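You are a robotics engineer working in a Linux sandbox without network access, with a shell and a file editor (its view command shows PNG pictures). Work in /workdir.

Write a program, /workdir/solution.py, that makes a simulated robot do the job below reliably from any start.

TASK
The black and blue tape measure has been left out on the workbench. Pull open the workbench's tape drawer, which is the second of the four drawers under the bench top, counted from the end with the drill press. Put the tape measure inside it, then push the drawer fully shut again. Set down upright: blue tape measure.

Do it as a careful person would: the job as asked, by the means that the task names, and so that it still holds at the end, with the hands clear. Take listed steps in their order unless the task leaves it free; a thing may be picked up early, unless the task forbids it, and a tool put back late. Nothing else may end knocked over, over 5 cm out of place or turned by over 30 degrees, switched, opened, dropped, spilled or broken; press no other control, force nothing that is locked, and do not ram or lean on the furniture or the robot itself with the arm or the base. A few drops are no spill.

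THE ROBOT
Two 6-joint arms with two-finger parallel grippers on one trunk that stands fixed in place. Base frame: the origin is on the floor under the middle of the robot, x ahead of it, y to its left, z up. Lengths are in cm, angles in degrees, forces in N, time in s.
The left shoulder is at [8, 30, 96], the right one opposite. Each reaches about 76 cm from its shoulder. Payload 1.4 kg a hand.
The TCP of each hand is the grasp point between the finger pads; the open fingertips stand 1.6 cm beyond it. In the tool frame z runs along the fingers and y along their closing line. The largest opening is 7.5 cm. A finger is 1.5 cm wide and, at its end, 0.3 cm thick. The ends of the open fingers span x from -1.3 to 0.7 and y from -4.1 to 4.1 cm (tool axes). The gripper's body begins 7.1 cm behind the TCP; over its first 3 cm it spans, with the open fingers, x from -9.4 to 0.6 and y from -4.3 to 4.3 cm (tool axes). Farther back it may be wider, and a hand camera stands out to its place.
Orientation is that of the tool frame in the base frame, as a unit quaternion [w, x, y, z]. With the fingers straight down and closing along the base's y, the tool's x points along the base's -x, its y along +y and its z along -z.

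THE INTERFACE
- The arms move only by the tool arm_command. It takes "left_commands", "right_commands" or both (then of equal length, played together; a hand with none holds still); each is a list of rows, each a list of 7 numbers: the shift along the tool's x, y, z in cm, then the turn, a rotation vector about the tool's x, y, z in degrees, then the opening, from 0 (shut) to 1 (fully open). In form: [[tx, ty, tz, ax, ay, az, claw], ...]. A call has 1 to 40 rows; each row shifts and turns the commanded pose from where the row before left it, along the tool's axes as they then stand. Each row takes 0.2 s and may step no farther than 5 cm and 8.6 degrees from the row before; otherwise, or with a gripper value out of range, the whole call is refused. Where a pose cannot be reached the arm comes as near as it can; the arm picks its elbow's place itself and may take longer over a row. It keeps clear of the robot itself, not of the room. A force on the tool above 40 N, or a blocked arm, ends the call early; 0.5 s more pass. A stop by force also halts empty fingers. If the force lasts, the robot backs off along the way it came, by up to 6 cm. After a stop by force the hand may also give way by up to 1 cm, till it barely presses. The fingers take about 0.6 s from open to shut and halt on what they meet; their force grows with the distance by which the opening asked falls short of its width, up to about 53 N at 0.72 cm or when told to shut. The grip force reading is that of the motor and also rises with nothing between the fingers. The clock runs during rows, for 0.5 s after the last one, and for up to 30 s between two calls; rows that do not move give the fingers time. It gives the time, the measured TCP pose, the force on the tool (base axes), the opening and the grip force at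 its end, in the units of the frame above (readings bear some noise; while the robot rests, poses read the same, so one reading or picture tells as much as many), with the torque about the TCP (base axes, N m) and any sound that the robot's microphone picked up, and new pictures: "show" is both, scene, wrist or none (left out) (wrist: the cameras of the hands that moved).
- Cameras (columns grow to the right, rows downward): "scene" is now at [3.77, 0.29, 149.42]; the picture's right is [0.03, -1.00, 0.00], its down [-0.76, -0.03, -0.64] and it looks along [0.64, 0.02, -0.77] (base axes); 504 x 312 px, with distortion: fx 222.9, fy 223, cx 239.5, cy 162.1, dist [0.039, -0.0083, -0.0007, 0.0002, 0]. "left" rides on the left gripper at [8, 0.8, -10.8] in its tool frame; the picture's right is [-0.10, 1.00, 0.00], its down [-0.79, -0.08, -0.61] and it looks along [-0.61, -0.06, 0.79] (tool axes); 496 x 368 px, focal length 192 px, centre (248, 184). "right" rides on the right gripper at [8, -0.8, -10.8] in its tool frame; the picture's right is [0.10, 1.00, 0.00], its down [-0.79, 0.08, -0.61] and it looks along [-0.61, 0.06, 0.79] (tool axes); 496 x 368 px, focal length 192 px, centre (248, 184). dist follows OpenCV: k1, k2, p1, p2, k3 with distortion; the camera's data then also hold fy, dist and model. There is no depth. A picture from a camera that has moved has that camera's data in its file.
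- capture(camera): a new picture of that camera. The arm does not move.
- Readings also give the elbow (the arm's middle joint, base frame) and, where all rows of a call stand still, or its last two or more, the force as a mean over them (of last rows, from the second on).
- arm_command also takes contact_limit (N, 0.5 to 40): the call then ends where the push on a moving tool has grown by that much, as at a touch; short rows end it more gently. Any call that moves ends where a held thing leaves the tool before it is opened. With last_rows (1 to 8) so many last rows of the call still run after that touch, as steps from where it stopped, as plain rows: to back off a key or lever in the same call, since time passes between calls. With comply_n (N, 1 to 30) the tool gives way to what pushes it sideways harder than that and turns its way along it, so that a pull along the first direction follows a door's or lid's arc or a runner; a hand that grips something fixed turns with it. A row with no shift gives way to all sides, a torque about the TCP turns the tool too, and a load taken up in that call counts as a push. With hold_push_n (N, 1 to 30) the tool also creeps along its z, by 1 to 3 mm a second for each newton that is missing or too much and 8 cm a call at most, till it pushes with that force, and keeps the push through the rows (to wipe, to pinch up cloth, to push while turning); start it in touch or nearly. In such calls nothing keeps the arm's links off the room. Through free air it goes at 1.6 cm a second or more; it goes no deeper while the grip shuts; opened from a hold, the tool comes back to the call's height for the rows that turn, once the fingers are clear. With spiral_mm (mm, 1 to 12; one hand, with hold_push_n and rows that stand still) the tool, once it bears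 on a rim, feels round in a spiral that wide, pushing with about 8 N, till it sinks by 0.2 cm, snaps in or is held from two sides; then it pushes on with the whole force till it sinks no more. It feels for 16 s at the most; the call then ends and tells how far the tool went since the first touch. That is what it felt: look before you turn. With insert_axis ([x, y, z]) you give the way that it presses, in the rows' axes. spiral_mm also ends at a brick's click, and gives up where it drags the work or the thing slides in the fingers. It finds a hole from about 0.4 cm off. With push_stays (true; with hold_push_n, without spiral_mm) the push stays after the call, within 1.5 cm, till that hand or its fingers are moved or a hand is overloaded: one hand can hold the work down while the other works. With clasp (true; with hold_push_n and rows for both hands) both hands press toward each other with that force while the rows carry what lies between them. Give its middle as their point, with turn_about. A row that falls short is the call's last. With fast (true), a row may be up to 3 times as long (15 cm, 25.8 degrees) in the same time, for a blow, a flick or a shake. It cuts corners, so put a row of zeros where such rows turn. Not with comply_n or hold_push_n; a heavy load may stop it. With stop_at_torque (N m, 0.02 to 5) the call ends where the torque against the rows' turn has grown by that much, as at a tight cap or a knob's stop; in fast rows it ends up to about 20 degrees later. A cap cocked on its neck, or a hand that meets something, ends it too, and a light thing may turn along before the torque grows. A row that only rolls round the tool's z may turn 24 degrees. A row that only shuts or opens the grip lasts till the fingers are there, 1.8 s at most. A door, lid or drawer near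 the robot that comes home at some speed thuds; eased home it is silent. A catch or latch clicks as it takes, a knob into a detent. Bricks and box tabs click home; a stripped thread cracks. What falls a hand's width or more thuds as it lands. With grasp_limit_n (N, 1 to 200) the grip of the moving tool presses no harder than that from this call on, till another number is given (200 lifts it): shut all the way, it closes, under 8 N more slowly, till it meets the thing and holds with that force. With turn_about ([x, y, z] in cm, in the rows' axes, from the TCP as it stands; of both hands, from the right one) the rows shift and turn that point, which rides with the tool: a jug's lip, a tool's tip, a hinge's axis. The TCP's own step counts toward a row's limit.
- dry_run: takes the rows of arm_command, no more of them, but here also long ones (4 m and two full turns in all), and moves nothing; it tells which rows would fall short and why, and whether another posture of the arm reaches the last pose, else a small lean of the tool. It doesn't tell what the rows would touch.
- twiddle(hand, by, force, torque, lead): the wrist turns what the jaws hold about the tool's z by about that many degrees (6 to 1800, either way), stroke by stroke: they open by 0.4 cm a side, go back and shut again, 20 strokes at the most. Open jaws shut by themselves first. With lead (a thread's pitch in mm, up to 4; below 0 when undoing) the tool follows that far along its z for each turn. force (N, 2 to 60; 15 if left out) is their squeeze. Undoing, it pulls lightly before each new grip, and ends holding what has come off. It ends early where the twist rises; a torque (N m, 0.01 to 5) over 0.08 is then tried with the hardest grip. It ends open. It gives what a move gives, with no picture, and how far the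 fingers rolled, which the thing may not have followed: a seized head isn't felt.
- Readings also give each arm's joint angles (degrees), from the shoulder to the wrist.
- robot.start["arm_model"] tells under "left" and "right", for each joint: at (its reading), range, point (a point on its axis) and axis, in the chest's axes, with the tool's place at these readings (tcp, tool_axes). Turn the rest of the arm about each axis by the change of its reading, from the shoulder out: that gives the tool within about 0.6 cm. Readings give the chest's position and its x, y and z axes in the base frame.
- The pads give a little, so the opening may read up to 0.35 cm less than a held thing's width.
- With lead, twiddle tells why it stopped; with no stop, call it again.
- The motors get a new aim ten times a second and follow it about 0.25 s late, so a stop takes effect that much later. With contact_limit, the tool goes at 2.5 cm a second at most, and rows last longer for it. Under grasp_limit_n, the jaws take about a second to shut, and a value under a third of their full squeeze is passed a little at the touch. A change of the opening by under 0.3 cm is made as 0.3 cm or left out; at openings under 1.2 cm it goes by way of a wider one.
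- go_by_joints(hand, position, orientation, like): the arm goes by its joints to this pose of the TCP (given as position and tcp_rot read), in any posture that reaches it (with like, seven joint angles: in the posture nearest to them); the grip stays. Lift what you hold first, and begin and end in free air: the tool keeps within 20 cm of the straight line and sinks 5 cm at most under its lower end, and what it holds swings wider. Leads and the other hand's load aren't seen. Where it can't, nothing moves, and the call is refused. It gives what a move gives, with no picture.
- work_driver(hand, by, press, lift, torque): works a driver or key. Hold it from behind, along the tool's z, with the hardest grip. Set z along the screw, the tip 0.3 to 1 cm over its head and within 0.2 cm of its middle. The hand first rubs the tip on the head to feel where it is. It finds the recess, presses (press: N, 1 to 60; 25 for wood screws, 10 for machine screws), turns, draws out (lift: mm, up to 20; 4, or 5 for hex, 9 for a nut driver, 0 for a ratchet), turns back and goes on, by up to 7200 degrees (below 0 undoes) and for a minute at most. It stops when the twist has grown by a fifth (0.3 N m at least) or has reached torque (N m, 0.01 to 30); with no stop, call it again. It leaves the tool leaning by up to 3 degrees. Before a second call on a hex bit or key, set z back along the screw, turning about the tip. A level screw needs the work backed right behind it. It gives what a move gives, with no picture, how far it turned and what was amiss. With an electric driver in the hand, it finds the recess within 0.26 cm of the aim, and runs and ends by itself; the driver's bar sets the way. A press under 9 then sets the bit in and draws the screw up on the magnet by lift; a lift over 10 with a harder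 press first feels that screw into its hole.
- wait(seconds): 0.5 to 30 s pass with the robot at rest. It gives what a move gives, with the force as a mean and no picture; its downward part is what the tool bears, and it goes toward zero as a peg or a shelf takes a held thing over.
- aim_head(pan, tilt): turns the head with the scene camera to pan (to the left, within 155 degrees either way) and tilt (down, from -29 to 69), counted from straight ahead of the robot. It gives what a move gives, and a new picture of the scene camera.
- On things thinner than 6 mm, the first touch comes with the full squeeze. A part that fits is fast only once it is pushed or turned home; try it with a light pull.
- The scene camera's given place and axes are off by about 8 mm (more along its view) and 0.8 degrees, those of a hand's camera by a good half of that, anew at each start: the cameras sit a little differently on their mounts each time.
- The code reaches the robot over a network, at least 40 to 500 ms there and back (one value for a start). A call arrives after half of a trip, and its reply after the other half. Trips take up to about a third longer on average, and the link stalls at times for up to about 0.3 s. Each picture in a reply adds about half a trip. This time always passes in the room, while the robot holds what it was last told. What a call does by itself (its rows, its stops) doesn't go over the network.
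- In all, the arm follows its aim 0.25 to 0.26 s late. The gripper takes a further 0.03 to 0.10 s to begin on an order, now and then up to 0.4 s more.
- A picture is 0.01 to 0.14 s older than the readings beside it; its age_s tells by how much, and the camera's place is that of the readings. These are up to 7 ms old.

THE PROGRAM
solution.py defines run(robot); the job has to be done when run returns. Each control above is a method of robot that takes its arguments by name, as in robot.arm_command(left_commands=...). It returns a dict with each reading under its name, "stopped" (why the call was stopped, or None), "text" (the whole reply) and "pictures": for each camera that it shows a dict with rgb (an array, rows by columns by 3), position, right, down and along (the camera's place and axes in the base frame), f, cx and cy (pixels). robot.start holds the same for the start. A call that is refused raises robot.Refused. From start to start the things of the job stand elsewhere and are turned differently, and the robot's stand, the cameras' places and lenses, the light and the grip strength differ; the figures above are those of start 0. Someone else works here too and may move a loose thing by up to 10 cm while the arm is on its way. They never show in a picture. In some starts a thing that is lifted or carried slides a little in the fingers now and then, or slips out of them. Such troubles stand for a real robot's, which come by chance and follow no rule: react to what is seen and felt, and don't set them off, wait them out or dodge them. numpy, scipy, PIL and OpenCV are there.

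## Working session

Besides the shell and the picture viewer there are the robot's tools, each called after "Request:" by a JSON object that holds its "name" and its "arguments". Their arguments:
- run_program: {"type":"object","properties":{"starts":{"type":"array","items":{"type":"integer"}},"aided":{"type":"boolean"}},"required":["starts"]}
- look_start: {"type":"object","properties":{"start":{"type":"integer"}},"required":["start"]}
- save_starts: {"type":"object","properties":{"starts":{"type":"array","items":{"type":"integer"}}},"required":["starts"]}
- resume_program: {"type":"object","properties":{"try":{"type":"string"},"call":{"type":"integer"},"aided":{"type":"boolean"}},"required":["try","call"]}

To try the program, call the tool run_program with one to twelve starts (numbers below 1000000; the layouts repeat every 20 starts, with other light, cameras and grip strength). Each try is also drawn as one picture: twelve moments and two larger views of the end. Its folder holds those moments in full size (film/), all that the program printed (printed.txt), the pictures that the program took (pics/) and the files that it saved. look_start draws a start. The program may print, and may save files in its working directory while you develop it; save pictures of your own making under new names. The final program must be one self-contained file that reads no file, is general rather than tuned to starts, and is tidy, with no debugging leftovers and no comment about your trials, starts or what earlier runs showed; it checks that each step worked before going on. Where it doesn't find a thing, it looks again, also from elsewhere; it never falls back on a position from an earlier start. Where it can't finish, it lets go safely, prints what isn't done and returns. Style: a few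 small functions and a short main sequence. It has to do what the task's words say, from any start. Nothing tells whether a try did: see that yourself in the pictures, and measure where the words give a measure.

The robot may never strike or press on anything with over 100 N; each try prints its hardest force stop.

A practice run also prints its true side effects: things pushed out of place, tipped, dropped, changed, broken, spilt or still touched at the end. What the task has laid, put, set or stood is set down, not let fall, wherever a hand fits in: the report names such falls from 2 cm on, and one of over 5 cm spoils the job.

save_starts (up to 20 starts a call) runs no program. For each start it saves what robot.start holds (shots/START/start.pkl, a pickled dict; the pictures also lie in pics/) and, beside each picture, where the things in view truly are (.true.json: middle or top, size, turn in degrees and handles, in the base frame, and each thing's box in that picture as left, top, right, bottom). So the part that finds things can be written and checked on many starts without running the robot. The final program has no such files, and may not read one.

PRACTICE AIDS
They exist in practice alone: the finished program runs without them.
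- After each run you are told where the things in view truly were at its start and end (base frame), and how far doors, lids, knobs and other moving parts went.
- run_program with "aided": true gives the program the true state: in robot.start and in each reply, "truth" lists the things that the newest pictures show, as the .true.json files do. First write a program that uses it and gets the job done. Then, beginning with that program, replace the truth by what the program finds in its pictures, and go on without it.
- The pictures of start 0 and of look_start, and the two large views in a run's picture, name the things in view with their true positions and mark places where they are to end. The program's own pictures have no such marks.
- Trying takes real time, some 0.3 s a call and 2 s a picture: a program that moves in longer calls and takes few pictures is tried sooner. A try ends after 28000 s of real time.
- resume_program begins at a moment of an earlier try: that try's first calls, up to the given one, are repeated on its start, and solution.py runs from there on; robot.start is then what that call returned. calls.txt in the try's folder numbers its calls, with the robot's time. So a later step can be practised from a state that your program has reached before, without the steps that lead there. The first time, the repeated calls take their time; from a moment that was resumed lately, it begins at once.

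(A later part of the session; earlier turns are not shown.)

```bash
cd /workdir && wc -l src/*.py && cat src/a_head.py src/b_arm.py
```

```text
  175 src/a_head.py
  245 src/b_arm.py
  133 src/c_tape.py
  190 src/c_vision.py
  216 src/d_plan.py
  335 src/e_job.py
 1294 total
"""Open the workbench's tape drawer, stand the tape measure in it and shut it again.

Lengths are in cm, angles in degrees.  The bench frame has u along the bench front
towards the drill press, d into the bench and z up; its origin is on the floor under
the middle of the shut tape drawer's handle.
"""
from collections import namedtuple

import cv2
import numpy as np
from scipy.spatial import cKDTree
from scipy.spatial.transform import Rotation

UP = np.array([0.0, 0.0, 1.0])

# The workbench and its drawers.
TOP_Z, TOP_UNDER_Z, EDGE_D, ENDS_U = 90.0, 85.5, 3.2, (-133.0, 85.5)
WOOD, PITCH = np.array([1.51, 0.94, 0.55]), 47.5
DRAWERS_U = PITCH * np.array([1.0, 0.0, -1.0, -2.0])    # from the drill press end
FRONT_D, FRONT_Z, FRONT_HALF = 3.5, (73.0, 85.2), 23.4
HANDLE_Z, HANDLE_HALF = 79.0, 4.8
LABEL_Z, LABEL_HALF, LABEL_OK = 82.8, np.array([4.0, 0.88]), 0.62
LABEL_STROKES = ([(-2.5, 0.55), (-1.6, 0.55)], [(-2.05, 0.55), (-2.05, -0.7)],
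                 [(-1.35, -0.7), (-0.8, 0.7), (-0.25, -0.7)], [(-1.1, -0.25), (-0.5, -0.25)],
                 [(0.25, -0.7), (0.25, 0.55), (0.85, 0.55), (1.05, 0.25), (0.85, -0.05), (0.25, -0.05)],
                 [(2.45, 0.55), (1.6, 0.55), (1.6, -0.55), (2.45, -0.55)], [(1.6, 0.0), (2.35, 0.0)])
FLOOR_Z, INNER_HALF, INNER_D = 75.4, 20.75, 6.4
PULL, FULL_PULL, BACK_OFF, LOOSE_HEIGHT = 27.0, 32.0, 7.0, 4.5

# The tape measure: x towards its mouth, y across it, z up, from the middle of its box.
TAPE_HALF, TAPE_AXLE = np.array([3.6, 1.6, 3.35]), (-0.28, 0.0)
TAPE_OK = 0.85                                        # least evidence in a picture
TAPE_RESTS = [(0, 0, 0), (90, 0, 0), (-90, 0, 0), (0, -101, 0)]     # upright, on a side, on its back end

# The robot.
CHEST = np.array([[-7.0, 16.0], [-41.5, 41.5], [84.0, 89.0]])
FINGER = np.array([(-7.3, 0, -6), (-3.6, 0.05, -2.24), (-0.55, 0, 1.28), (0.13, 0.5, 1.57), (0.94, 0.46, -1.57),
                   (0.47, 2.07, -4.23), (0.2, 2.8, -5.9)])      # outline from the inner face round the tip
HAND_CAMERA = (8.0, 0.0, -10.8)
FULL_OPEN, TAPE_GAP, HANDLE_GAP = 7.5, 6.0, 4.2


class Trouble(Exception):
    """A step did not work."""


class OutOfReach(Trouble):
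    """No hand can take the tape measure where it is."""


# ---------------------------------------------------------------- geometry

def turn(vectors):
    """Rotation matrices of rotation vectors in degrees."""
    flat = np.array(vectors, float).reshape(-1, 3)
    return Rotation.from_rotvec(flat, degrees=True).as_matrix().reshape(np.shape(vectors) + (3,))


def rotvec(matrix):
    return Rotation.from_matrix(np.array(matrix)).as_rotvec(degrees=True)


def yawed(angle):
    return turn(np.multiply.outer(angle, UP))


def bearing(vector):
    return np.degrees(np.arctan2(vector[..., 1], vector[..., 0]))


def wrapped(angle):
    return (angle + 180.0) % 360.0 - 180.0


def dot(a, b):
    return np.sum(a * b, axis=-1)


def norm(vectors):
    return np.linalg.norm(vectors, axis=-1)


def grid(*axes):
    """All combinations of the given values, as points along the last axis."""
    return np.stack(np.meshgrid(*axes, indexing="ij"), axis=-1).astype(float)


def points(*axes):
    return grid(*axes).reshape(-1, len(axes))


def box_distance(places, box):
    """Distance of places from a box given as low and high bounds; negative inside."""
    out = np.maximum(box[:, 0] - places, places - box[:, 1])
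    return norm(np.maximum(out, 0)) + np.minimum(out.max(axis=-1), 0)


class Pose:
    """A place p with axes R, or an array of them."""

    def __init__(self, p, R):
        p, R = np.asarray(p, float), np.asarray(R, float)
        shape = np.broadcast_shapes(p.shape[:-1], R.shape[:-2])
        self.p, self.R = np.broadcast_to(p, shape + (3,)), np.broadcast_to(R, shape + (3, 3))

    def __matmul__(self, other):
        return Pose(self.p + (self.R @ other.p[..., None])[..., 0], self.R @ other.R)

    def __getitem__(self, index):
        return Pose(self.p[index], self.R[index])

    def inverse(self):
        back = np.swapaxes(self.R, -1, -2)
        return Pose(-(back @ self.p[..., None])[..., 0], back)

    def outer(self, points):
        """Points given in this frame, in the surrounding frame."""
        points = np.asarray(points, float)
        if self.p.ndim == 1:
            return points @ self.R.T + self.p
        return points @ np.swapaxes(self.R, -1, -2) + self.p[..., None, :]

    def inner(self, points):
        return (np.asarray(points, float) - self.p) @ self.R

    def shifted(self, by):
        return Pose(self.p + by, self.R)

    def backed(self, distance):
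        """The pose drawn back along its own z."""
        return self.shifted(-np.asarray(distance)[..., None] * self.R[..., 2])


def between(a, b, shares):
    """Poses at these shares of the straight way from a to b."""
    t = shares[:, None]
    return Pose(a.p + t * (b.p - a.p), a.R @ turn(t * rotvec(a.R.T @ b.R)))


def upright(tape):
    return tape.R[2, 2] > 0.8


def on_side(tape):
    return abs(tape.R[2, 1]) > 0.7


def all_round(rests):
    """The axes of these rests at all headings."""
    return (yawed(np.arange(0, 360, 20.0)) @ turn(rests)[:, None]).reshape(-1, 3, 3)


def height(axes):
    """How high the middle of a resting tape measure with these axes is above its ground."""
    return TAPE_HALF[np.argmax(np.abs(axes[..., 2, :]), axis=-1)]


def levelled(tape, ground):
    """The pose of a seen tape measure, set squarely on its ground."""
    ups = turn(TAPE_RESTS)[:, 2] @ tape.R.T
    axes = turn(np.degrees(np.cross(ups[np.argmax(ups[:, 2])], UP))) @ tape.R
    return Pose([*tape.p[:2], ground + height(axes)], axes)


def ground_of(tape):
    return TOP_Z if tape.p[2] > TOP_UNDER_Z else FLOOR_Z


FINGERS_DOWN = np.diag([-1.0, 1.0, -1.0])


def leaning(heading, tilt):
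    """Tool axes with the fingers swung up from straight down towards the heading."""
    return yawed(heading) @ turn(np.multiply.outer(tilt, [0.0, -1.0, 0.0])) @ FINGERS_DOWN


# ---------------------------------------------------------------- arms

class Arm:
    """One arm: its kinematics, its newest readings and its moves.

    A posture is (swing, elevations of upper arm, forearm and wrist link, wrist yaw, roll).
    """

    def __init__(self, robot, side):
        self.robot, self.side, self.reading = robot, side, robot.start
        self.gap = robot.start[side + "_opening"]
        model = robot.start["arm_model"][side]
        chest = np.array(robot.start["chest position"])
        base, shoulder, _, elbow, wrist, yaw_point, roll_point = np.array(model["point"]) + chest
        tool = Pose(model["tcp"] + chest, Rotation.from_matrix(np.transpose(model["tool_axes"])).as_matrix())
        hub = roll_point + tool.R[:, 2] * dot(yaw_point - roll_point, tool.R[:, 2])
        self.base = np.array([base[0], base[1], shoulder[2]])
        self.links = np.linalg.norm([shoulder - self.base, elbow - shoulder, wrist - elbow, hub - wrist], axis=1)
        self.hub = tool.inner(hub)
        joints = [0, 1, 3, 4, 5, 6]
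        room = np.array(model["range"])[joints] - np.array(model["at"])[joints, None]
        self.limits = room + self.bends(self.solve(tool)[0])[:, None]
        self.limits[[0, 4, 5]] = np.outer([100.0, *np.ptp(room[4:], axis=1) / 2], [-1, 1])
        outward = np.sign(base[1])
        self.rest = Pose([26.0, 45.0 * outward, 108.0], leaning(40.0 * outward, 22.0))
        self.mount, self.reserve = np.zeros(3), 0.8       # the reserve of reach is given up only in need

    @staticmethod
    def bends(posture):
        swing, upper, fore, wrist, yaw, roll = np.moveaxis(posture, -1, 0)
        return np.stack([swing, -upper, upper - fore, fore - wrist, yaw, roll], axis=-1)

    def solve(self, pose):
        """The posture for a tool pose, and how far the arm could still stretch."""
        offset, upper, fore, wrist = self.links
        hub = pose.p + pose.R @ self.hub - self.base
        swing = bearing(hub)
        local = np.swapaxes(yawed(swing), -1, -2) @ pose.R
        ahead, aside, above = np.moveaxis(local[..., 2], -1, 0)
        dip, yaw = np.arctan2(above, ahead), np.arcsin(np.clip(aside, -1, 1))
        dip = np.where(dip > np.pi / 2, dip - 2 * np.pi, dip)
        hinge = np.stack([-np.sin(dip), 0 * dip, np.cos(dip)], axis=-1)
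        roll = np.arctan2(dot(hinge, local[..., 1]), -dot(hinge, local[..., 0]))
        x = np.hypot(hub[..., 0], hub[..., 1]) - offset - wrist * np.cos(dip)
        z = hub[..., 2] - wrist * np.sin(dip)
        span = np.hypot(x, z)
        rise = np.arccos(np.clip((upper**2 + span**2 - fore**2) / (2 * upper * span), -1, 1))
        drop = np.arccos(np.clip((fore**2 + span**2 - upper**2) / (2 * fore * span), -1, 1))
        chord = np.arctan2(z, x)
        angles = np.degrees([chord + rise, chord - drop, dip, yaw, roll])
        return np.stack([swing, *angles], axis=-1), upper + fore - span

    def unfold(self, posture):
        """The tool pose of a posture, and points along the forearm and wrist."""
        swing, upper, fore, wrist, yaw, roll = np.moveaxis(posture, -1, 0)

        def along(elevation):
            a, e = np.radians(swing), np.radians(elevation)
            return np.stack([np.cos(a) * np.cos(e), np.sin(a) * np.cos(e), np.sin(e)], axis=-1)

        elbow = self.base + self.links[0] * along(0 * swing) + self.links[1] * along(upper)
        knuckle = elbow + self.links[2] * along(fore)
        hub = knuckle + self.links[3] * along(wrist)
        R = leaning(swing, wrist + 90) @ turn(np.multiply.outer(yaw, [-1.0, 0, 0])) @ yawed(roll)
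        points = [elbow, (2 * elbow + knuckle) / 3, (elbow + 2 * knuckle) / 3, knuckle, hub + 6 * along(wrist + 90)]
        return Pose(hub - R @ self.hub, R), np.stack(points, axis=-2)

    def ease(self, pose):
        """Degrees left to the nearest joint limit; a nearly straight elbow, which falsifies forces, counts as one."""
        posture, stretch = self.solve(pose)
        bends = self.bends(posture)
        room = np.minimum(bends - self.limits[:, 0], self.limits[:, 1] - bends)
        return np.minimum(room.min(axis=-1), 8.0 * (stretch - self.reserve))

    def eased(self, pose, swing, draw=0.0):
        """The pose, as far as reach demands, with the fingers swung outwards and drawn in."""
        share = np.linspace(0, 1, 7).reshape((-1,) + (1,) * pose.p.ndim)
        radial = yawed(bearing(pose.p - self.base))
        options = Pose(pose.p - share * draw * radial[..., 0], turn(-share * swing * radial[..., 1]) @ pose.R)
        best = np.argmax(np.minimum(self.ease(options), 16.0) - share[..., 0], axis=0)
        return options[(best, *np.indices(best.shape))]

    def balls(self, poses, gap):
        """Centres and radii of balls that cover hand and forearm at these tool poses."""
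        hand, forearm = hand_balls(gap), self.unfold(self.solve(poses)[0])[1]
        centres = np.concatenate([poses.outer(hand[:, :3]), forearm], axis=-2)
        return centres, np.concatenate([hand[:, 3], np.full(forearm.shape[-2], 4.0)])

    @property
    def pose(self):
        w, x, y, z = self.reading[self.side + "_tcp_rot"]
        return Pose(self.reading[self.side + "_position"], Rotation.from_quat([x, y, z, w]).as_matrix())

    @property
    def opening(self):
        return self.reading[self.side + "_opening"]

    @property
    def force(self):
        return np.array(self.reading.get(self.side + "_mean force", self.reading[self.side + "_contact_force"]))

    def send(self, steps):
        """Play steps (shift and turn); tells whether all of them ran."""
        rows = [[*map(float, step), min(1.0, self.gap / FULL_OPEN)] for step in steps]
        for first in range(0, len(rows), 40):
            self.reading = self.robot.arm_command(**{self.side + "_commands": rows[first:first + 40]})
            if self.reading["stopped"]:
                print(f"{self.side} arm stopped: {self.reading['stopped']}")
                return False
        return True

    def follow(self, poses, pace=3.0, start=None, pause=0):
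        """Move through the poses, by at most `pace` cm a row; the steps count from `start` or the measured pose."""
        steps, last = [], start or self.pose
        for goal in poses:
            whole = last.inverse() @ goal
            count = max(np.linalg.norm(whole.p) / pace, np.linalg.norm(rotvec(whole.R)) / min(8.0, 4 * pace))
            for pose in between(last, goal, np.linspace(0, 1, int(count) + 2)[1:]):
                step = last.inverse() @ pose
                steps.append([*step.p, *rotvec(step.R)])
                last = pose
        return self.send(steps + [np.zeros(6)] * pause)

    def go(self, goal, pace=3.0, within=None):
        """Move straight to the goal; with `within`, make up for the soft joints' lag."""
        arrived = self.follow([goal], pace)
        for _ in range(3 if within else 0):
            if not arrived or np.linalg.norm(goal.p - self.pose.p) < within:
                break
            arrived = self.follow([goal], 1.0)
        return arrived

    def nudge(self, shift, pace=1.0):
        """Shift the arm's aim and let it come to rest."""
        return self.follow([self.pose.shifted(shift)], pace, pause=3)

    def grip(self, gap):
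        self.gap = gap
        self.follow([], pause=3)

    def look(self):
        """A new picture from the hand, with the fingers masked out."""
        camera = Camera(self.robot.capture(camera=self.side)["pictures"][self.side])
        camera.pose = camera.pose.shifted(self.pose.R @ self.mount)
        camera.hide(camera.project(self.pose.outer(finger_outline(self.opening))), 2)
        return camera

    def get_ready(self):
        """Rise to the rest pose, and learn from the open fingers where the hand's camera sits."""
        views = [(self.pose, Camera(self.robot.start["pictures"][self.side]))]
        self.gap = FULL_OPEN
        self.follow([self.eased(self.pose.shifted(13.0 * UP), 20.0), self.rest])
        camera = self.look()
        views.append((self.pose, camera))
        for tool, camera in views:
            camera.pose = tool.inverse() @ camera.pose
        self.mount = mount_error([camera for _, camera in views])

    def travel(self, goal, room, retries=2):
        """Swing to the goal through free air, drawing the arm in on the way if need be."""
        t = np.linspace(0, 1, 25)[:, None]
        start, end = self.solve(self.pose)[0], self.solve(goal)[0]
        direct = start + t * (end - start)
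        inward = (self.solve(self.rest)[0] - direct) * [0, 1, 1, 1, 0, 0] * np.sin(np.pi * t)
        ways = self.unfold(direct + np.linspace(0, 1, 6)[:, None, None] * inward)[0]
        clear = np.minimum(room.clearance(self, ways, max(self.gap, self.opening)), 4.0)
        best = np.argmax(clear.mean(axis=1) + clear.min(axis=1) - 0.02 * np.arange(6))
        if clear[best].min() < min(0.5, clear[best, 0], clear[best, -1]) - 0.2:
            raise Trouble(f"the {self.side} arm has no free way")
        stride = int(np.clip(60 / np.abs(end - start).max().clip(1), 1, 6))
        arrived = self.follow([*ways[best][stride:-1:stride], goal])
        if not arrived and retries and self.ease(self.pose) < 10.0:
            self.go(self.eased(self.pose, 10.0, 3.0), pace=1.0)
            self.travel(goal, room, retries - 1)
        if norm(self.pose.p - goal.p) > 4.0:
            raise Trouble(f"the {self.side} arm did not get to its goal")

    def withdraw(self, room):
        """Draw the open fingers up and back from what is between them, and go to rest."""
        for _ in range(4):
            if self.pose.p[2] > TOP_Z + 11:
                break
            back = -self.pose.R[:, 2]
            directions = np.array([UP, (2 * UP + back) / 3, (UP + 2 * back) / 3, back])
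            ways = self.eased(self.pose.shifted(np.linspace(2, 10, 5)[:, None, None] * directions), 12.0, 2.5)
            clear = np.minimum(room.clearance(self, ways, self.gap), 3.0)
            self.follow(ways[:, np.argmax(clear.min(axis=0) + clear.mean(axis=0) + directions[:, 2])], pace=2.1)
        if norm(self.pose.p - self.rest.p) > 4.0:
            self.travel(self.rest, room)


def hand_balls(gap):
    """Balls (x, y, z, radius; tool frame) that cover the hand."""
    balls = [(7.5, 0, -10.8, 1.8), (3.5, 0, -10.8, 1.0)] + [(-4.4, 0, z, 3.0) for z in (-10, -14, -17)]
    for side in (-1, 1):
        balls += [(0, side * (gap / 2 + 0.2), 1.1, 0.5), (-0.6, side * (gap / 2 + 0.5), -1.2, 1.3)]
        balls += [(x, side * (gap / 2 + 1.2), -5.2, 1.4) for x in (-0.5, -3, -5.5, -8.3)]
        balls += [(x, side * 3.0, -7.5, 1.6) for x in (-0.8, -4.4, -8)]
    return np.array(balls, float)


class Room:
    """What the arms must keep clear of: the bench, the drawer and loose things."""

    def __init__(self, bench, pulled=0.0, loose=()):
        self.bench, self.pulled, self.loose = bench, pulled, loose      # loose: (footprints, their top)
        self.head_error = np.zeros(3)

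    def with_tape(self, tape):
        outline = self.bench.inner(tape.outer(points([-3, -1, 1, 3], [-1.5, 1.5], [-3, -1, 1, 3])))
        return Room(self.bench, self.pulled, [*self.loose, (cKDTree(outline[:, :2]), outline[:, 2].max() + 0.5)])

    def boxes(self):
        front, (low, rim) = FRONT_D - self.pulled, FRONT_Z
        boxes = [(*ENDS_U, EDGE_D, 80, TOP_UNDER_Z, TOP_Z),
                 (ENDS_U[0], -INNER_HALF, FRONT_D, 80, low, TOP_Z),   # the other drawers
                 (INNER_HALF, ENDS_U[1], FRONT_D, 80, low, TOP_Z),
                 (*ENDS_U, 38, 80, TOP_Z, 150),                       # appliances along the wall
                 (PITCH, ENDS_U[1], 18, 80, TOP_Z, 170),              # drill press
                 (-FRONT_HALF, FRONT_HALF, front, 80, low, FLOOR_Z),
                 (-FRONT_HALF, FRONT_HALF, front, INNER_D - self.pulled, low, rim),
                 (-FRONT_HALF + 1, -INNER_HALF, front, INNER_D, low, rim),
                 (INNER_HALF, FRONT_HALF - 1, front, INNER_D, low, rim)]
        return np.array(boxes).reshape(-1, 3, 2)

    def distance(self, places):
        local = self.bench.inner(places)
        least = np.min([box_distance(local, box) for box in self.boxes()], axis=0)
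        for footprints, top in self.loose:
            above = np.maximum(local[..., 2] - top, 0)
            near = above < np.minimum(least, 10.0)
            flat = footprints.query(local[near][:, :2], distance_upper_bound=10.0)[0]
            least[near] = np.minimum(least[near], np.hypot(flat, above[near]))
        return least

    def open_view(self, tools, target):
        """How far the furniture keeps from the line of sight between the hand's camera and the target, up to 4."""
        line = target + np.linspace(0.25, 0.85, 5)[:, None] * (tools.outer([HAND_CAMERA]) - target)
        return Room(self.bench, self.pulled).distance(line).min(axis=-1).clip(None, 4.0)

    def clearance(self, arm, poses, gap):
        """Least distance of the hand and forearm from anything, for each tool pose."""
        centres, radii = arm.balls(poses, gap)
        return (np.minimum(self.distance(centres), box_distance(centres, CHEST)) - radii).min(axis=-1)
```

```bash
cd /workdir && cat src/d_plan.py
```

```text
# ---------------------------------------------------------------- planning

Handle = namedtuple("Handle", "arm hold lean pull")
Plan = namedtuple("Plan", "score arm gap pick grip way")


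def drawn(room, hold, lean, distance):
    """A hold on the handle with the drawer that much farther out; it steepens by `lean` degrees a cm."""
    along, inward, _ = room.bench.R.T
    return Pose(hold.p - np.multiply.outer(distance, inward), turn(np.multiply.outer(-lean * distance, along)) @ hold.R)


def plan_handle(arms, room):
    """The arm for the drawer, its hold on the shut drawer's handle, its lean on the way, and how far it can pull."""
    bench = room.bench
    corners = bench.outer([[-FRONT_HALF, FRONT_D, 0], [FRONT_HALF, FRONT_D, 0]])
    pulls = np.linspace(0, min(FULL_PULL, (corners[:, 0].min() - CHEST[0, 1] - 3.5) / max(bench.R[0, 1], 0.1)), 33)
    tilt, roll, lean = points(np.arange(25, 61, 5), [-90, 90], [0, 0.2, 0.4, 0.6]).T
    holds = bench @ Pose([0, 0, HANDLE_Z], leaning(90.0, tilt) @ yawed(roll))
    along = drawn(room, holds[:, None], lean[:, None], pulls)
    options = []
    for arm in arms:
        free = tilt[:, None] - np.outer(lean, pulls) > 22.0
        for poses in (along, along.shifted(-3.0 * bench.R[:, 1]), along.backed(BACK_OFF)):
            centres, radii = arm.balls(poses, HANDLE_GAP)
            free &= (arm.ease(poses) > 3.0) & ((box_distance(centres, CHEST) - radii).min(axis=-1) > 1.5)
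        count = np.cumprod(free, axis=1).sum(axis=1)
        spare_reach = np.minimum(arm.solve(holds)[1], 7.0)      # the soft arm aims well ahead when it pushes
        score = count + 2.0 * spare_reach + 0.1 * tilt - 4.0 * lean + 0.2 * np.minimum(arm.ease(along).min(axis=1), 15.0)
        options += [(score[i], Handle(arm, holds[i], lean[i], pulls[count[i] - 1])) for i in np.flatnonzero(count > 15)]
    if not options:
        raise Trouble("the drawer's handle is out of reach")
    return max(options, key=lambda option: option[0])[1]


def plan_look(arm, room, target, like, face=UP):
    """A tool pose with axes near `like` from which the hand sees the target's top and that face, or None."""
    turns = points(*[np.arange(-48, 49, 12)] * 3)
    looks = Pose(target, turn(turns) @ like)[:, None].backed(np.array([10.0, 13.0, 17.0]))
    sight = looks.outer([HAND_CAMERA])[..., 0, :] - target
    sight /= norm(sight)[..., None]
    ease = arm.ease(looks)
    score = 3 * np.minimum(sight[..., 2], 0.7) + 5 * np.minimum(np.abs(sight @ face), 0.5) - [0.0, 0.2, 0.6]
    score += 0.1 * np.minimum(ease, 15) + 1.5 * room.open_view(looks, target) - 0.025 * norm(turns)[:, None]
    usable = (ease > 4) & (score > np.median(score))
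    clear = room.clearance(arm, looks[usable], FULL_OPEN)
    if not (clear > 1.5).any():
        return None
    return looks[usable][np.argmax(score[usable] + np.minimum(clear, 3.5) - 99 * (clear <= 1.5))]


def resting_axes(tape):
    """Axes in the tape measure's frame with z up; unless it is upright, x points from its round top to its base."""
    if upright(tape):
        return np.eye(3)
    up, across = tape.R[2], np.cross(UP, tape.R[2])
    across /= norm(across)
    return np.transpose([np.cross(across, up), across, up])


def tape_grips(tape):
    """Grips in the tape measure's frame: across its flat sides, or across its rim if it lies on one.

    Gives the tool poses once the fingers have shut, slightly askew poses to come in
    with (shutting squares the tape measure up), and a drawback for each of those.
    """
    axes = resting_axes(tape)
    if not on_side(tape):
        heading, tilt, level = points([0, 180], np.arange(-28, 66, 4), [0.6, 1.6]).T
        skews = points([-8, -4, 0, 4, 8], [0], [-24, -12, 0, 12, 24])
        drawback = 0.02 * np.abs(tilt - 24) + 0.04 * np.maximum(tilt - 44, 0) + 0.4 * level
    else:
        heading, tilt, level = points([0, 90, 180, 270], np.arange(-32, 57, 4), [0.6]).T
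        skews = points([-8, 0, 8], [-8, 0, 8], [-6, 0, 6])
        drawback = 0.01 * np.abs(tilt - 15) + 0.5 * (heading % 180 > 0)
    held = Pose(np.outer(level, axes[:, 2]), axes @ leaning(heading, tilt))
    askew = Pose(held.p[:, None], turn(skews @ axes.T) @ held.R[:, None])
    return held, askew, drawback[:, None] + np.abs(skews) @ [0.06, 0.06, 0.05] + (norm(skews) > 20)


def way_in(arm, tool, gap):
    """The two tool poses from which the hand looks on its way in to a grip."""
    far, near = (6.0, 2.5) if gap == TAPE_GAP else (7.5, 4.5)
    return arm.eased(tool.backed(far), 12.0), arm.eased(tool.backed(near), 4.0)


def rate_picks(arm, room, tools, gap):
    """How well the arm can come in to each tool pose and lift from it; -99 where it cannot."""
    poses = [*way_in(arm, tools, gap), arm.eased(tools.shifted(2.5 * UP), 6.0, 2.0)]
    ease = np.min([arm.ease(tools), *(arm.ease(pose) + 4 for pose in poses)], axis=0)
    usable, clear = ease > 4.0, np.zeros(ease.shape)
    leeway = UP * (gap == FULL_OPEN)        # the fingertips may graze the ground beside a lying tape measure
    for things, least in ((Room(room.bench, room.pulled), 0.5), (room, -1.2)):
        clear[usable] = np.min([things.clearance(arm, pose[usable].shifted(leeway), gap) for pose in (tools, *poses)], axis=0)
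        usable &= clear > least
    return np.where(usable, 0.1 * np.minimum(ease, 18.0) + np.minimum(clear, 2.2), -99.0)


def spots(room, u, d, ground, axes):
    """Poses of the tape measure resting with these axes up, over a grid of the bench frame and at all
    headings, and how far each keeps from other things."""
    u, d, heading = points(u, d, np.arange(-180, 180, 15)).T
    tapes = room.bench @ Pose(np.column_stack([u, d, 0 * u + ground + height(axes.T)]), yawed(heading) @ axes.T)
    outline = tapes.outer(points([-3.4, 0, 3.4], [-1.5, 1.5], [-3, 3]))
    u, d, _ = np.moveaxis(room.bench.inner(outline), -1, 0)
    if ground == TOP_Z:
        clear = d - EDGE_D
    else:
        clear = np.min([INNER_HALF - np.abs(u), d - INNER_D + room.pulled, EDGE_D - 1 - d], axis=0)
    for footprints, _ in room.loose:
        clear = np.minimum(clear, footprints.query(np.stack([u, d], axis=-1), distance_upper_bound=5.0)[0])
    return tapes, clear.min(axis=-1)


def drawer_goals(room):
    """Upright poses on free spots of the drawer's floor, and their worth."""
    goals, clear = spots(room, np.arange(-16, 17, 2.0), np.arange(INNER_D + 5 - room.pulled, 0, 2.0), FLOOR_Z, np.eye(3))
    return goals[clear > 2.0], np.minimum(clear, 4.5)[clear > 2.0]


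def bench_goals(room, arm, tape, axes):
    """Poses on free spots of the bench top from which the arm can take the tape measure better, and their worth."""
    goals, clear = spots(room, np.arange(-30, 31, 3.0), np.arange(EDGE_D + 6, 25, 3.0), TOP_Z, axes)
    next_grips = leaning(np.array([[0.0], [180.0]]), 32.0) if axes[2, 2] > 0.8 else leaning(np.zeros((1, 1)), 48.0)
    tools = goals @ Pose(axes[:, 2], axes @ next_grips)
    ease = arm.ease(tools)
    ease[ease > 8] *= room.clearance(arm, tools[ease > 8].shifted(UP), FULL_OPEN) > 1.0
    worth = np.minimum(clear, 5.0) + 0.1 * np.minimum(ease.max(axis=0), 15.0) - 0.08 * norm(goals.p - tape.p)
    usable = (clear > 2.5) & (ease.max(axis=0) > 8.0)
    return goals[usable], worth[usable]


def carry_way(arm, room, grip, gap, tape, goal):
    """Tool poses that lift the tape measure, carry it low over bench and drawer and lower it to the goal, or None."""
    for lift in (2.5, 6.5):
        level = TOP_Z + TAPE_HALF[2] + lift
        start, end = (pose.shifted((level - pose.p[2]) * UP) for pose in (tape, goal))
        parts = [between(a, b, np.linspace(0, 1, count)[1:])
                 for a, b, count in ((tape, start, 3 + 3 * (level > tape.p[2] + 10)), (start, end, 9), (end, goal, 5))]
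        u, d, z = room.bench.inner(np.vstack([part.p for part in parts])).T
        u = np.where(d < EDGE_D + 3, np.clip(u, 3 - INNER_HALF, INNER_HALF - 3), u)
        if ground_of(tape) == FLOOR_Z:
            d[:5] = np.minimum(d[:5], EDGE_D - 5.5)
        way = Pose(room.bench.outer(np.column_stack([u, d, z])), np.vstack([part.R for part in parts]))
        tools = arm.eased(way @ grip, 10.0, 2.5)
        over = way.outer(points([-3.4, 3.4], [-1.5, 1.5], [-3.3, 3.3]))[len(parts[0].p):-4]
        if arm.ease(tools).min() > 4.0 and room.clearance(arm, tools[1:-1], gap).min() > 0.7:
            if lift > 3 or room.distance(over).min() > 1.5:
                return Pose(np.vstack([tools.p[:-1], (goal @ grip).p]), np.vstack([tools.R[:-1], [(goal @ grip).R]]))
    return None


def plan_set_down(arm, room, grip, gap, tape, goals, worth):
    """The score of the best goal that the arm can bring the tape measure to with this grip, and the way there."""
    tools = goals @ grip
    ease = arm.ease(tools)
    usable = np.flatnonzero((ease > 4.0) & (tools.R[:, 2, 2] < -0.3))
    if not len(usable):
        return None
    raised = 2.0 * on_side(goals[0])
    clear = room.clearance(arm, tools[usable].shifted(raised * UP), gap)
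    usable, clear = usable[clear > 1.2], clear[clear > 1.2]
    clear = np.minimum(room.clearance(arm, tools[usable].shifted(3 * UP), gap), clear + 3)
    twist = np.degrees(np.arccos(np.clip((np.sum(goals.R[usable] * tape.R, axis=(1, 2)) - 1) / 2, -1, 1)))
    score = worth[usable] + np.minimum(clear, 4.5) + 0.08 * np.minimum(ease[usable], 15.0) - 0.005 * twist
    for index in np.argsort(-score)[:40:3]:
        way = carry_way(arm, room, grip, gap, tape, goals[usable[index]])
        if way:
            return score[index], way
    return None


def plan_move(arms, room, tape):
    """A grip and a way to stand the tape measure in the drawer or, failing that, to a handier pose on the bench."""
    held, askew, drawback = tape_grips(tape)
    gap = FULL_OPEN if on_side(tape) else TAPE_GAP
    view = room.open_view((tape @ askew).backed(5.0), tape.p) - 4.0
    ratings = [(arm, rate_picks(arm, room, tape @ askew, gap) + 0.7 * view - drawback) for arm in arms]
    aims = (lambda arm: drawer_goals(room), lambda arm: bench_goals(room, arm, tape, np.eye(3)),
            lambda arm: bench_goals(room, arm, tape, resting_axes(tape)))
    for aim in aims:
        plans = []
        for arm, table in ratings:
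            rating, skew = table.max(axis=1), table.argmax(axis=1)
            goals, found = aim(arm), len(plans)
            for i in np.argsort(-rating)[:np.sum(rating > -50)]:
                squared = tape @ askew[i, skew[i]] @ held[i].inverse()
                best = plan_set_down(arm, room, held[i], gap, squared, *goals)
                if best:
                    plans.append(Plan(best[0] + 2 * rating[i], arm, gap, askew[i, skew[i]], held[i], best[1]))
                if len(plans) == found + 10:
                    break
        if plans:
            return max(plans, key=lambda plan: plan.score)
    raise OutOfReach("the tape measure cannot be reached")


def plan_drag(arms, room, tape):
    """An arm, its pose with shut fingertips on the lying tape measure, and a shift into the open; or None."""
    shifts = room.bench.outer(points(np.arange(-12, 13, 2.0), [-12, -10, -8], [tape.p[2]])) - tape.p
    track = tape.p + 3.0 * UP + np.linspace(0.4, 1, 5)[:, None, None] * shifts
    shift = shifts[np.argmax(room.distance(track).mean(axis=0) - 0.05 * norm(shifts))]
    if norm(shift) < 3.0:
        return None
    heading, tilt, roll = points(np.arange(0, 360, 10), np.arange(10, 61, 5), np.arange(-90, 91, 30)).T
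    touches = Pose(tape.p + TAPE_HALF[1] * UP + 1.5 * shift / norm(shift), leaning(heading, tilt) @ yawed(roll)).backed(1.6)
    poses = touches.backed(9.0), touches.backed(3.0), touches, touches.shifted(shift / 2), touches.shifted(shift)
    options = []
    for arm in arms:
        ease = np.min([arm.ease(pose) for pose in poses], axis=0)
        usable = np.flatnonzero(ease > 4.0)
        clear = np.min([Room(room.bench, room.pulled).clearance(arm, pose[usable], 0.0) for pose in poses], axis=0)
        score = np.minimum(clear, 2.5) + 0.08 * np.minimum(ease[usable], 15.0) - 0.01 * tilt[usable]
        options += [(value, arm, touches[i], shift) for value, i in zip(score[clear > 0.8], usable[clear > 0.8])]
    return max(options, key=lambda option: option[0])[1:] if options else None
```

```bash
cd /workdir && cat src/e_job.py
```

```text
# ---------------------------------------------------------------- the drawer

def head_view(robot, pan, tilt):
    picture = robot.aim_head(pan=float(pan), tilt=float(tilt))["pictures"]["scene"]
    return Camera(picture, white_balance(robot.start["pictures"]["scene"]))


def bench_view(robot, room, aside=0.0):
    """A picture of the tape drawer and the bench top over it."""
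    camera = head_view(robot, bearing(room.bench.p) + aside, 52.0)
    camera.pose = camera.pose.shifted(room.head_error)
    return camera


def see_handle(arm, room, hold, distances):
    """Look for the handle from these distances in turn, till its label shows; gives the hold on it."""
    arm.gap = HANDLE_GAP
    for distance in distances:
        look = hold.backed(distance) @ Pose([2.5, 0, 0], np.eye(3))
        if norm(look.p - arm.pose.p) > 12.0:
            arm.travel(look, room)
        arm.go(look, pace=2.0, within=1.0)
        handle = find_handle(arm.look(), room)
        if handle is not None:
            return Pose(handle, hold.R)
    raise Trouble("the tape drawer's label does not show")


def find_drawer(robot, arms):
    """The room, and how to work the tape drawer's handle."""
    for pans, tilt in (((-50, 0, 50), 48), ((-80, -25, 25, 80), 40)):
        for guess in bench_guesses([head_view(robot, pan, tilt) for pan in pans])[:3]:
            camera = bench_view(robot, Room(guess))
            room = Room(refine(lambda benches: drawers_seen(camera, benches), guess, [1.2, 1.2, 0, 0, 0, 1], 16)[1])
            try:
                handle = plan_handle(arms, room)
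                hold = see_handle(handle.arm, room, handle.hold, (12.0, 9.0, 15.0))
            except Trouble as trouble:
                print(f"{trouble}; looking further")
                park(arms, room)
                continue
            room.head_error = (hold.p - room.bench.p) * [1, 1, 0]
            room.bench = room.bench.shifted(room.head_error)
            return room, handle._replace(hold=hold)
    raise Trouble("the tape drawer was not found")


def take_handle(arm, room, hold):
    """Close the hand on the handle, which is expected at `hold`; gives where it was seen."""
    for deeper in (0.2, 0.8, 0.0):
        hold = see_handle(arm, room, hold, (6.0, 5.0, BACK_OFF))
        arm.go(hold.backed(3.0), pace=1.5, within=0.4)
        arm.go(hold.backed(-deeper), pace=1.0, within=0.4)
        arm.grip(0.0)
        if 0.6 < arm.opening < 1.6:
            return hold
        leave_handle(arm)
    raise Trouble("the hand missed the handle")


def leave_handle(arm):
    arm.grip(HANDLE_GAP)
    arm.go(arm.pose.backed(BACK_OFF), pace=2.0)


def slide(handle, room, goal):
    """Move the held drawer till it stands out by `goal`, or gently on until it is home if that is 0."""
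    arm, start = handle.arm, handle.arm.pose
    sense, distance = np.sign(goal - room.pulled), abs(goal - room.pulled)
    direction = -sense * room.bench.R[:, 1]
    sent = moved = drag = stalls = 0.0
    while not goal or moved < distance - 0.8:
        near = not goal and distance - moved < 2.0
        step = 0.5 if near else min(distance - moved - (0.0 if goal else 1.2), 7.0)
        aims = drawn(room, start, handle.lean, sense * np.array([sent, sent + step]))
        free = arm.follow(aims[1:], 1.2 if step > 3 else 0.4, start=aims[0], pause=3)
        gain, push = dot(arm.pose.p - start.p, direction) - moved, -dot(arm.force, direction)
        moved, sent = moved + gain, sent + step if free else moved + gain
        if not near:
            drag = push
        elif gain < 0.2:
            stalls += 3 if push > drag + 4.0 else 1
        if not free or arm.opening < 0.5 or stalls >= 3 or sent - moved > 9.0 or moved > distance + 2.0:
            break
    arm.nudge(-0.6 * (sent - moved) * direction)
    room.pulled = max(room.pulled + sense * moved, 0.0)


def work_drawer(handle, room, goal):
    """Slide the drawer out to `goal`, or home if that is 0, and see that it got there; gives the handle as seen."""
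    arm = handle.arm
    try:
        for _ in range(3):
            seen = take_handle(arm, room, drawn(room, handle.hold, handle.lean, room.pulled))
            if not room.pulled:
                handle = handle._replace(hold=seen)
            slide(handle, room, goal)
            leave_handle(arm)
            seen = see_handle(arm, room, drawn(room, handle.hold, handle.lean, room.pulled), (6.0, 5.0, BACK_OFF))
            room.pulled = max(dot(handle.hold.p - seen.p, room.bench.R[:, 1]), 0.0)
            if room.pulled > goal - 4.0 if goal else room.pulled < 0.8:
                return handle
    finally:
        arm.travel(arm.rest, room)
    raise Trouble(f"the drawer stands {room.pulled:.0f} cm out and does not move on")


# ---------------------------------------------------------------- the tape measure

def park(arms, room):
    for arm in arms:
        arm.withdraw(room)


def look_down(arms, room, place, face=UP):
    """A picture of the place from the nearest hand that can get one, or None."""
    for arm in sorted(arms, key=lambda arm: norm(arm.base - place)):
        look = plan_look(arm, room, place, leaning(bearing(place - arm.base), 25.0), face)
        if look:
            arm.gap = FULL_OPEN
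            arm.travel(look, room)
            camera = arm.look()
            arm.withdraw(room)
            return camera
    return None


def search_with_hands(arms, room):
    """Look down on drawer and bench top from several places; the tape measure's pose, or None."""
    for place in room.bench.outer([(10, -8, 84), (10, 12, 97), (-10, -8, 84), (-15, 15, 97), (30, 15, 97)]):
        camera = look_down(arms, room, place)
        tape = camera and find_tape(camera, room, near=True)
        if tape:
            return levelled(tape, ground_of(tape))
    return None


def survey(robot, arms, room):
    """Find the tape measure, and map the other loose things."""
    for aside in (0.0, -12.0, 12.0):
        camera = bench_view(robot, room, aside)
        tape = find_tape(camera, room)
        if tape:
            break
    tape = tape or search_with_hands(arms, room)
    if not tape:
        raise Trouble("the tape measure is nowhere to be seen")
    room.loose = loose_things(camera, room, tape)
    return tape


def stowed(tape):
    return upright(tape) and ground_of(tape) == FLOOR_Z


def seen_closely(camera, tape, axes=None):
    """The tape measure's pose in a hand's picture, and its likeliest pose in the room."""
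    if axes is None:
        known = upright(tape) or on_side(tape)      # seen edge on, a tape measure on its end looks upright
        axes = all_round(TAPE_RESTS[:3]) if known else yawed(np.linspace(-30, 30, 41)) @ tape.R
    evidence, seen = fit_tape(camera, tape.p, ground_of(tape), axes, near=True) if camera else (0.0, None)
    if evidence < TAPE_OK:
        raise Trouble("the hand does not see the tape measure where it was")
    same_place = norm((seen.p - tape.p)[:2]) < 3.2      # the soft arm does not know its own place better
    return seen, levelled(Pose(tape.p if same_place else seen.p, seen.R), ground_of(tape))


def inspect_tape(arms, room, tape):
    """The tape measure's pose from a close picture of a flat side, which shows how it rests."""
    camera = look_down(arms, room.with_tape(tape), tape.p, face=tape.R[:, 1])
    return seen_closely(camera, tape, all_round(TAPE_RESTS))[1]


def come_near(arms, room, tape):
    """Plan the move and look closely, anew till the two agree; gives the plan, the planned and the seen pose."""
    for _ in range(4):
        plan = plan_move(arms, room, tape)
        arm, around = plan.arm, room.with_tape(tape)
        look = plan_look(arm, around, tape.p, (tape @ plan.pick).R)
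        if not look:
            raise Trouble("the hand cannot get a view of the tape measure")
        park([other for other in arms if other is not arm], around)
        arm.gap = plan.gap
        arm.travel(look, around)
        seen, likely = seen_closely(arm.look(), tape)
        if dot(seen.R[:, 0], tape.R[:, 0]) < 0:
            flip = Pose(np.zeros(3), yawed(180.0))
            tape, plan = tape @ flip, plan._replace(pick=flip @ plan.pick, grip=flip @ plan.grip)
        if norm(likely.p - tape.p) < 1.0 and norm(rotvec(tape.R.T @ seen.R)) < 18.0:
            return plan, tape, seen
        tape = likely
    raise Trouble("the pictures do not agree on the tape measure's pose")


def take_tape(plan, tape):
    """Bring the fingers round the tape measure, looking again on the way, and shut them; gives its pose."""
    arm = plan.arm
    for stage in range(2):
        if not arm.go(way_in(arm, tape @ plan.pick, plan.gap)[stage], pace=2.0, within=0.3):
            raise OutOfReach("the hand met something on its way to the tape measure")
        before, tape = tape, track_tape(arm.look(), tape)
        if not tape or norm(tape.p - before.p) > 2.5:
            raise Trouble("the tape measure is no longer where it was seen")
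    for aside in (0.0, 0.3, -0.3, 0.6, -0.6):
        tool = tape @ plan.pick @ Pose([0, aside, 0], np.eye(3))
        arm.go(way_in(arm, tool, plan.gap)[1], pace=1.0, within=0.2)
        arm.go(tool, pace=0.6)
        short = -tool.inner(arm.pose.p)[2]
        if short < 2.2:
            break
        arm.follow([tool.backed(5.5)], pace=1.5, start=tool)
    else:
        raise OutOfReach("the fingers do not get round the tape measure")
    if short > 0.6:
        arm.go(tool, pace=0.6)
    arm.grip(0.0)
    if not (arm.opening > 6.0 if on_side(tape) else 2.8 < arm.opening < 3.7):
        arm.grip(plan.gap)
        raise Trouble("the hand missed the tape measure")
    return tape


def carry(plan, error):
    """Carry the tape measure to just above its goal; `error` is how far off the plan the hand found it."""
    arm = plan.arm
    fading = np.clip(np.linspace(1.5, -0.5, len(plan.way.p)), 0, 1)
    way = plan.way.shifted(np.outer(fading, error * [1, 1, 0]) + (error[2] + 0.5) * UP)
    for poses, pace in ((way[:2], 1.0), (way[2:-2], 2.0), (way[-1:].shifted(3.2 * UP), 1.5)):
        poses = arm.eased(poses, 0.0, 1.5)
        arrived = arm.follow(poses, pace)
        if arm.opening < 2.0:
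            raise Trouble("the tape measure slipped out of the fingers")
        if not arrived and not arm.go(poses[-1], pace=1.0):
            raise Trouble("the hand met something while it carried the tape measure")


def lower(arm):
    """Lower the hand in small steps till it bears on something or loses its load; gives its aim's lead."""
    lead, stalls, opening = 0.0, 0, arm.opening
    while stalls < 2 and arm.opening > opening - 1.0 and arm.pose.p[2] > FLOOR_Z:
        before = arm.pose.p[2]
        arm.nudge(-0.8 * UP, pace=0.4)
        sunk = before - arm.pose.p[2]
        lead, stalls = (lead + 0.8 - sunk, stalls + 1) if sunk < 0.25 else (0.8 - sunk, 0)
    return lead


def set_down(arm, gap):
    """Lower what the hand still holds till it stands, ease off and open the fingers."""
    if arm.opening > 2.0:
        arm.nudge(0.6 * lower(arm) * UP)
    arm.grip(gap)


def move_tape(arms, room, tape):
    """Pick the tape measure up and set it down as planned."""
    plan, tape, seen = come_near(arms, room, tape)
    seen = take_tape(plan, seen)
    try:
        carry(plan, seen.p - tape.p)
    finally:
        set_down(plan.arm, plan.gap)


def drag_tape(room, tape, arm, touch, shift):
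    """Press the shut fingertips on the lying tape measure and slide it along the drawer's floor."""
    arm.gap = 0.0
    arm.travel(touch.backed(9.0), room.with_tape(tape))
    touch = touch.shifted(seen_closely(arm.look(), tape)[0].p - tape.p)
    arm.go(touch.backed(3.0), pace=1.5)
    arm.go(touch.shifted(1.2 * UP), pace=1.0, within=0.5)
    lower(arm)
    goal = arm.pose.p + shift
    for _ in range(2):
        arm.nudge((goal - arm.pose.p) * [1, 1, 0] - 0.5 * UP)
    arm.nudge(5.0 * UP)


def widen_reach(arms, room, handle, tape):
    """Bring a fallen tape measure into the open, or else let the arms stretch farther."""
    fallen = ground_of(tape) == FLOOR_Z
    drag = fallen and on_side(tape) and plan_drag(arms, room, tape)
    if drag:
        drag_tape(room, tape, *drag)
    elif fallen and room.pulled < handle.pull - 2.0:
        work_drawer(handle, room, handle.pull)
    else:
        for arm in arms:
            arm.reserve = 0.0


def stow_tape(robot, arms, room, handle):
    """Move the tape measure till it is seen in the drawer; tells whether it stands upright there."""
    tape, doubt, stuck = survey(robot, arms, room), False, False
    for _ in range(12):
        try:
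            if doubt or not upright(tape):
                tape = inspect_tape(arms, room, tape)
            if stowed(tape):
                return True
            if stuck:
                widen_reach(arms, room, handle, tape)
            else:
                move_tape(arms, room, tape)
            doubt, stuck = stuck or not upright(tape), False
        except Trouble as trouble:
            print(f"{trouble}; looking again")
            doubt, stuck = True, isinstance(trouble, OutOfReach)
        park(arms, room)
        tape = survey(robot, arms, room)
    if ground_of(tape) != FLOOR_Z:
        raise Trouble("the tape measure is still on the bench top")
    return stowed(tape) and not doubt


# ---------------------------------------------------------------- the job

def run(robot):
    arms = [Arm(robot, side) for side in ("left", "right")]
    undone = ["open the tape drawer", "put the tape measure in", "shut the drawer", "stand the tape measure upright"]
    try:
        for arm in arms:
            arm.get_ready()
        room, handle = find_drawer(robot, arms)
        handle = work_drawer(handle, room, min(handle.pull, PULL))
        undone.pop(0)
        if stow_tape(robot, arms, room, handle):
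            undone.pop()
        undone.pop(0)
        work_drawer(handle, room, 0.0)
        undone.pop(0)
    except (Trouble, robot.Refused) as trouble:
        print(f"Stopped, because {trouble}.")
    print(f"Not done: {', '.join(undone)}." if undone else "Done: the tape measure stands in the shut drawer.")
```

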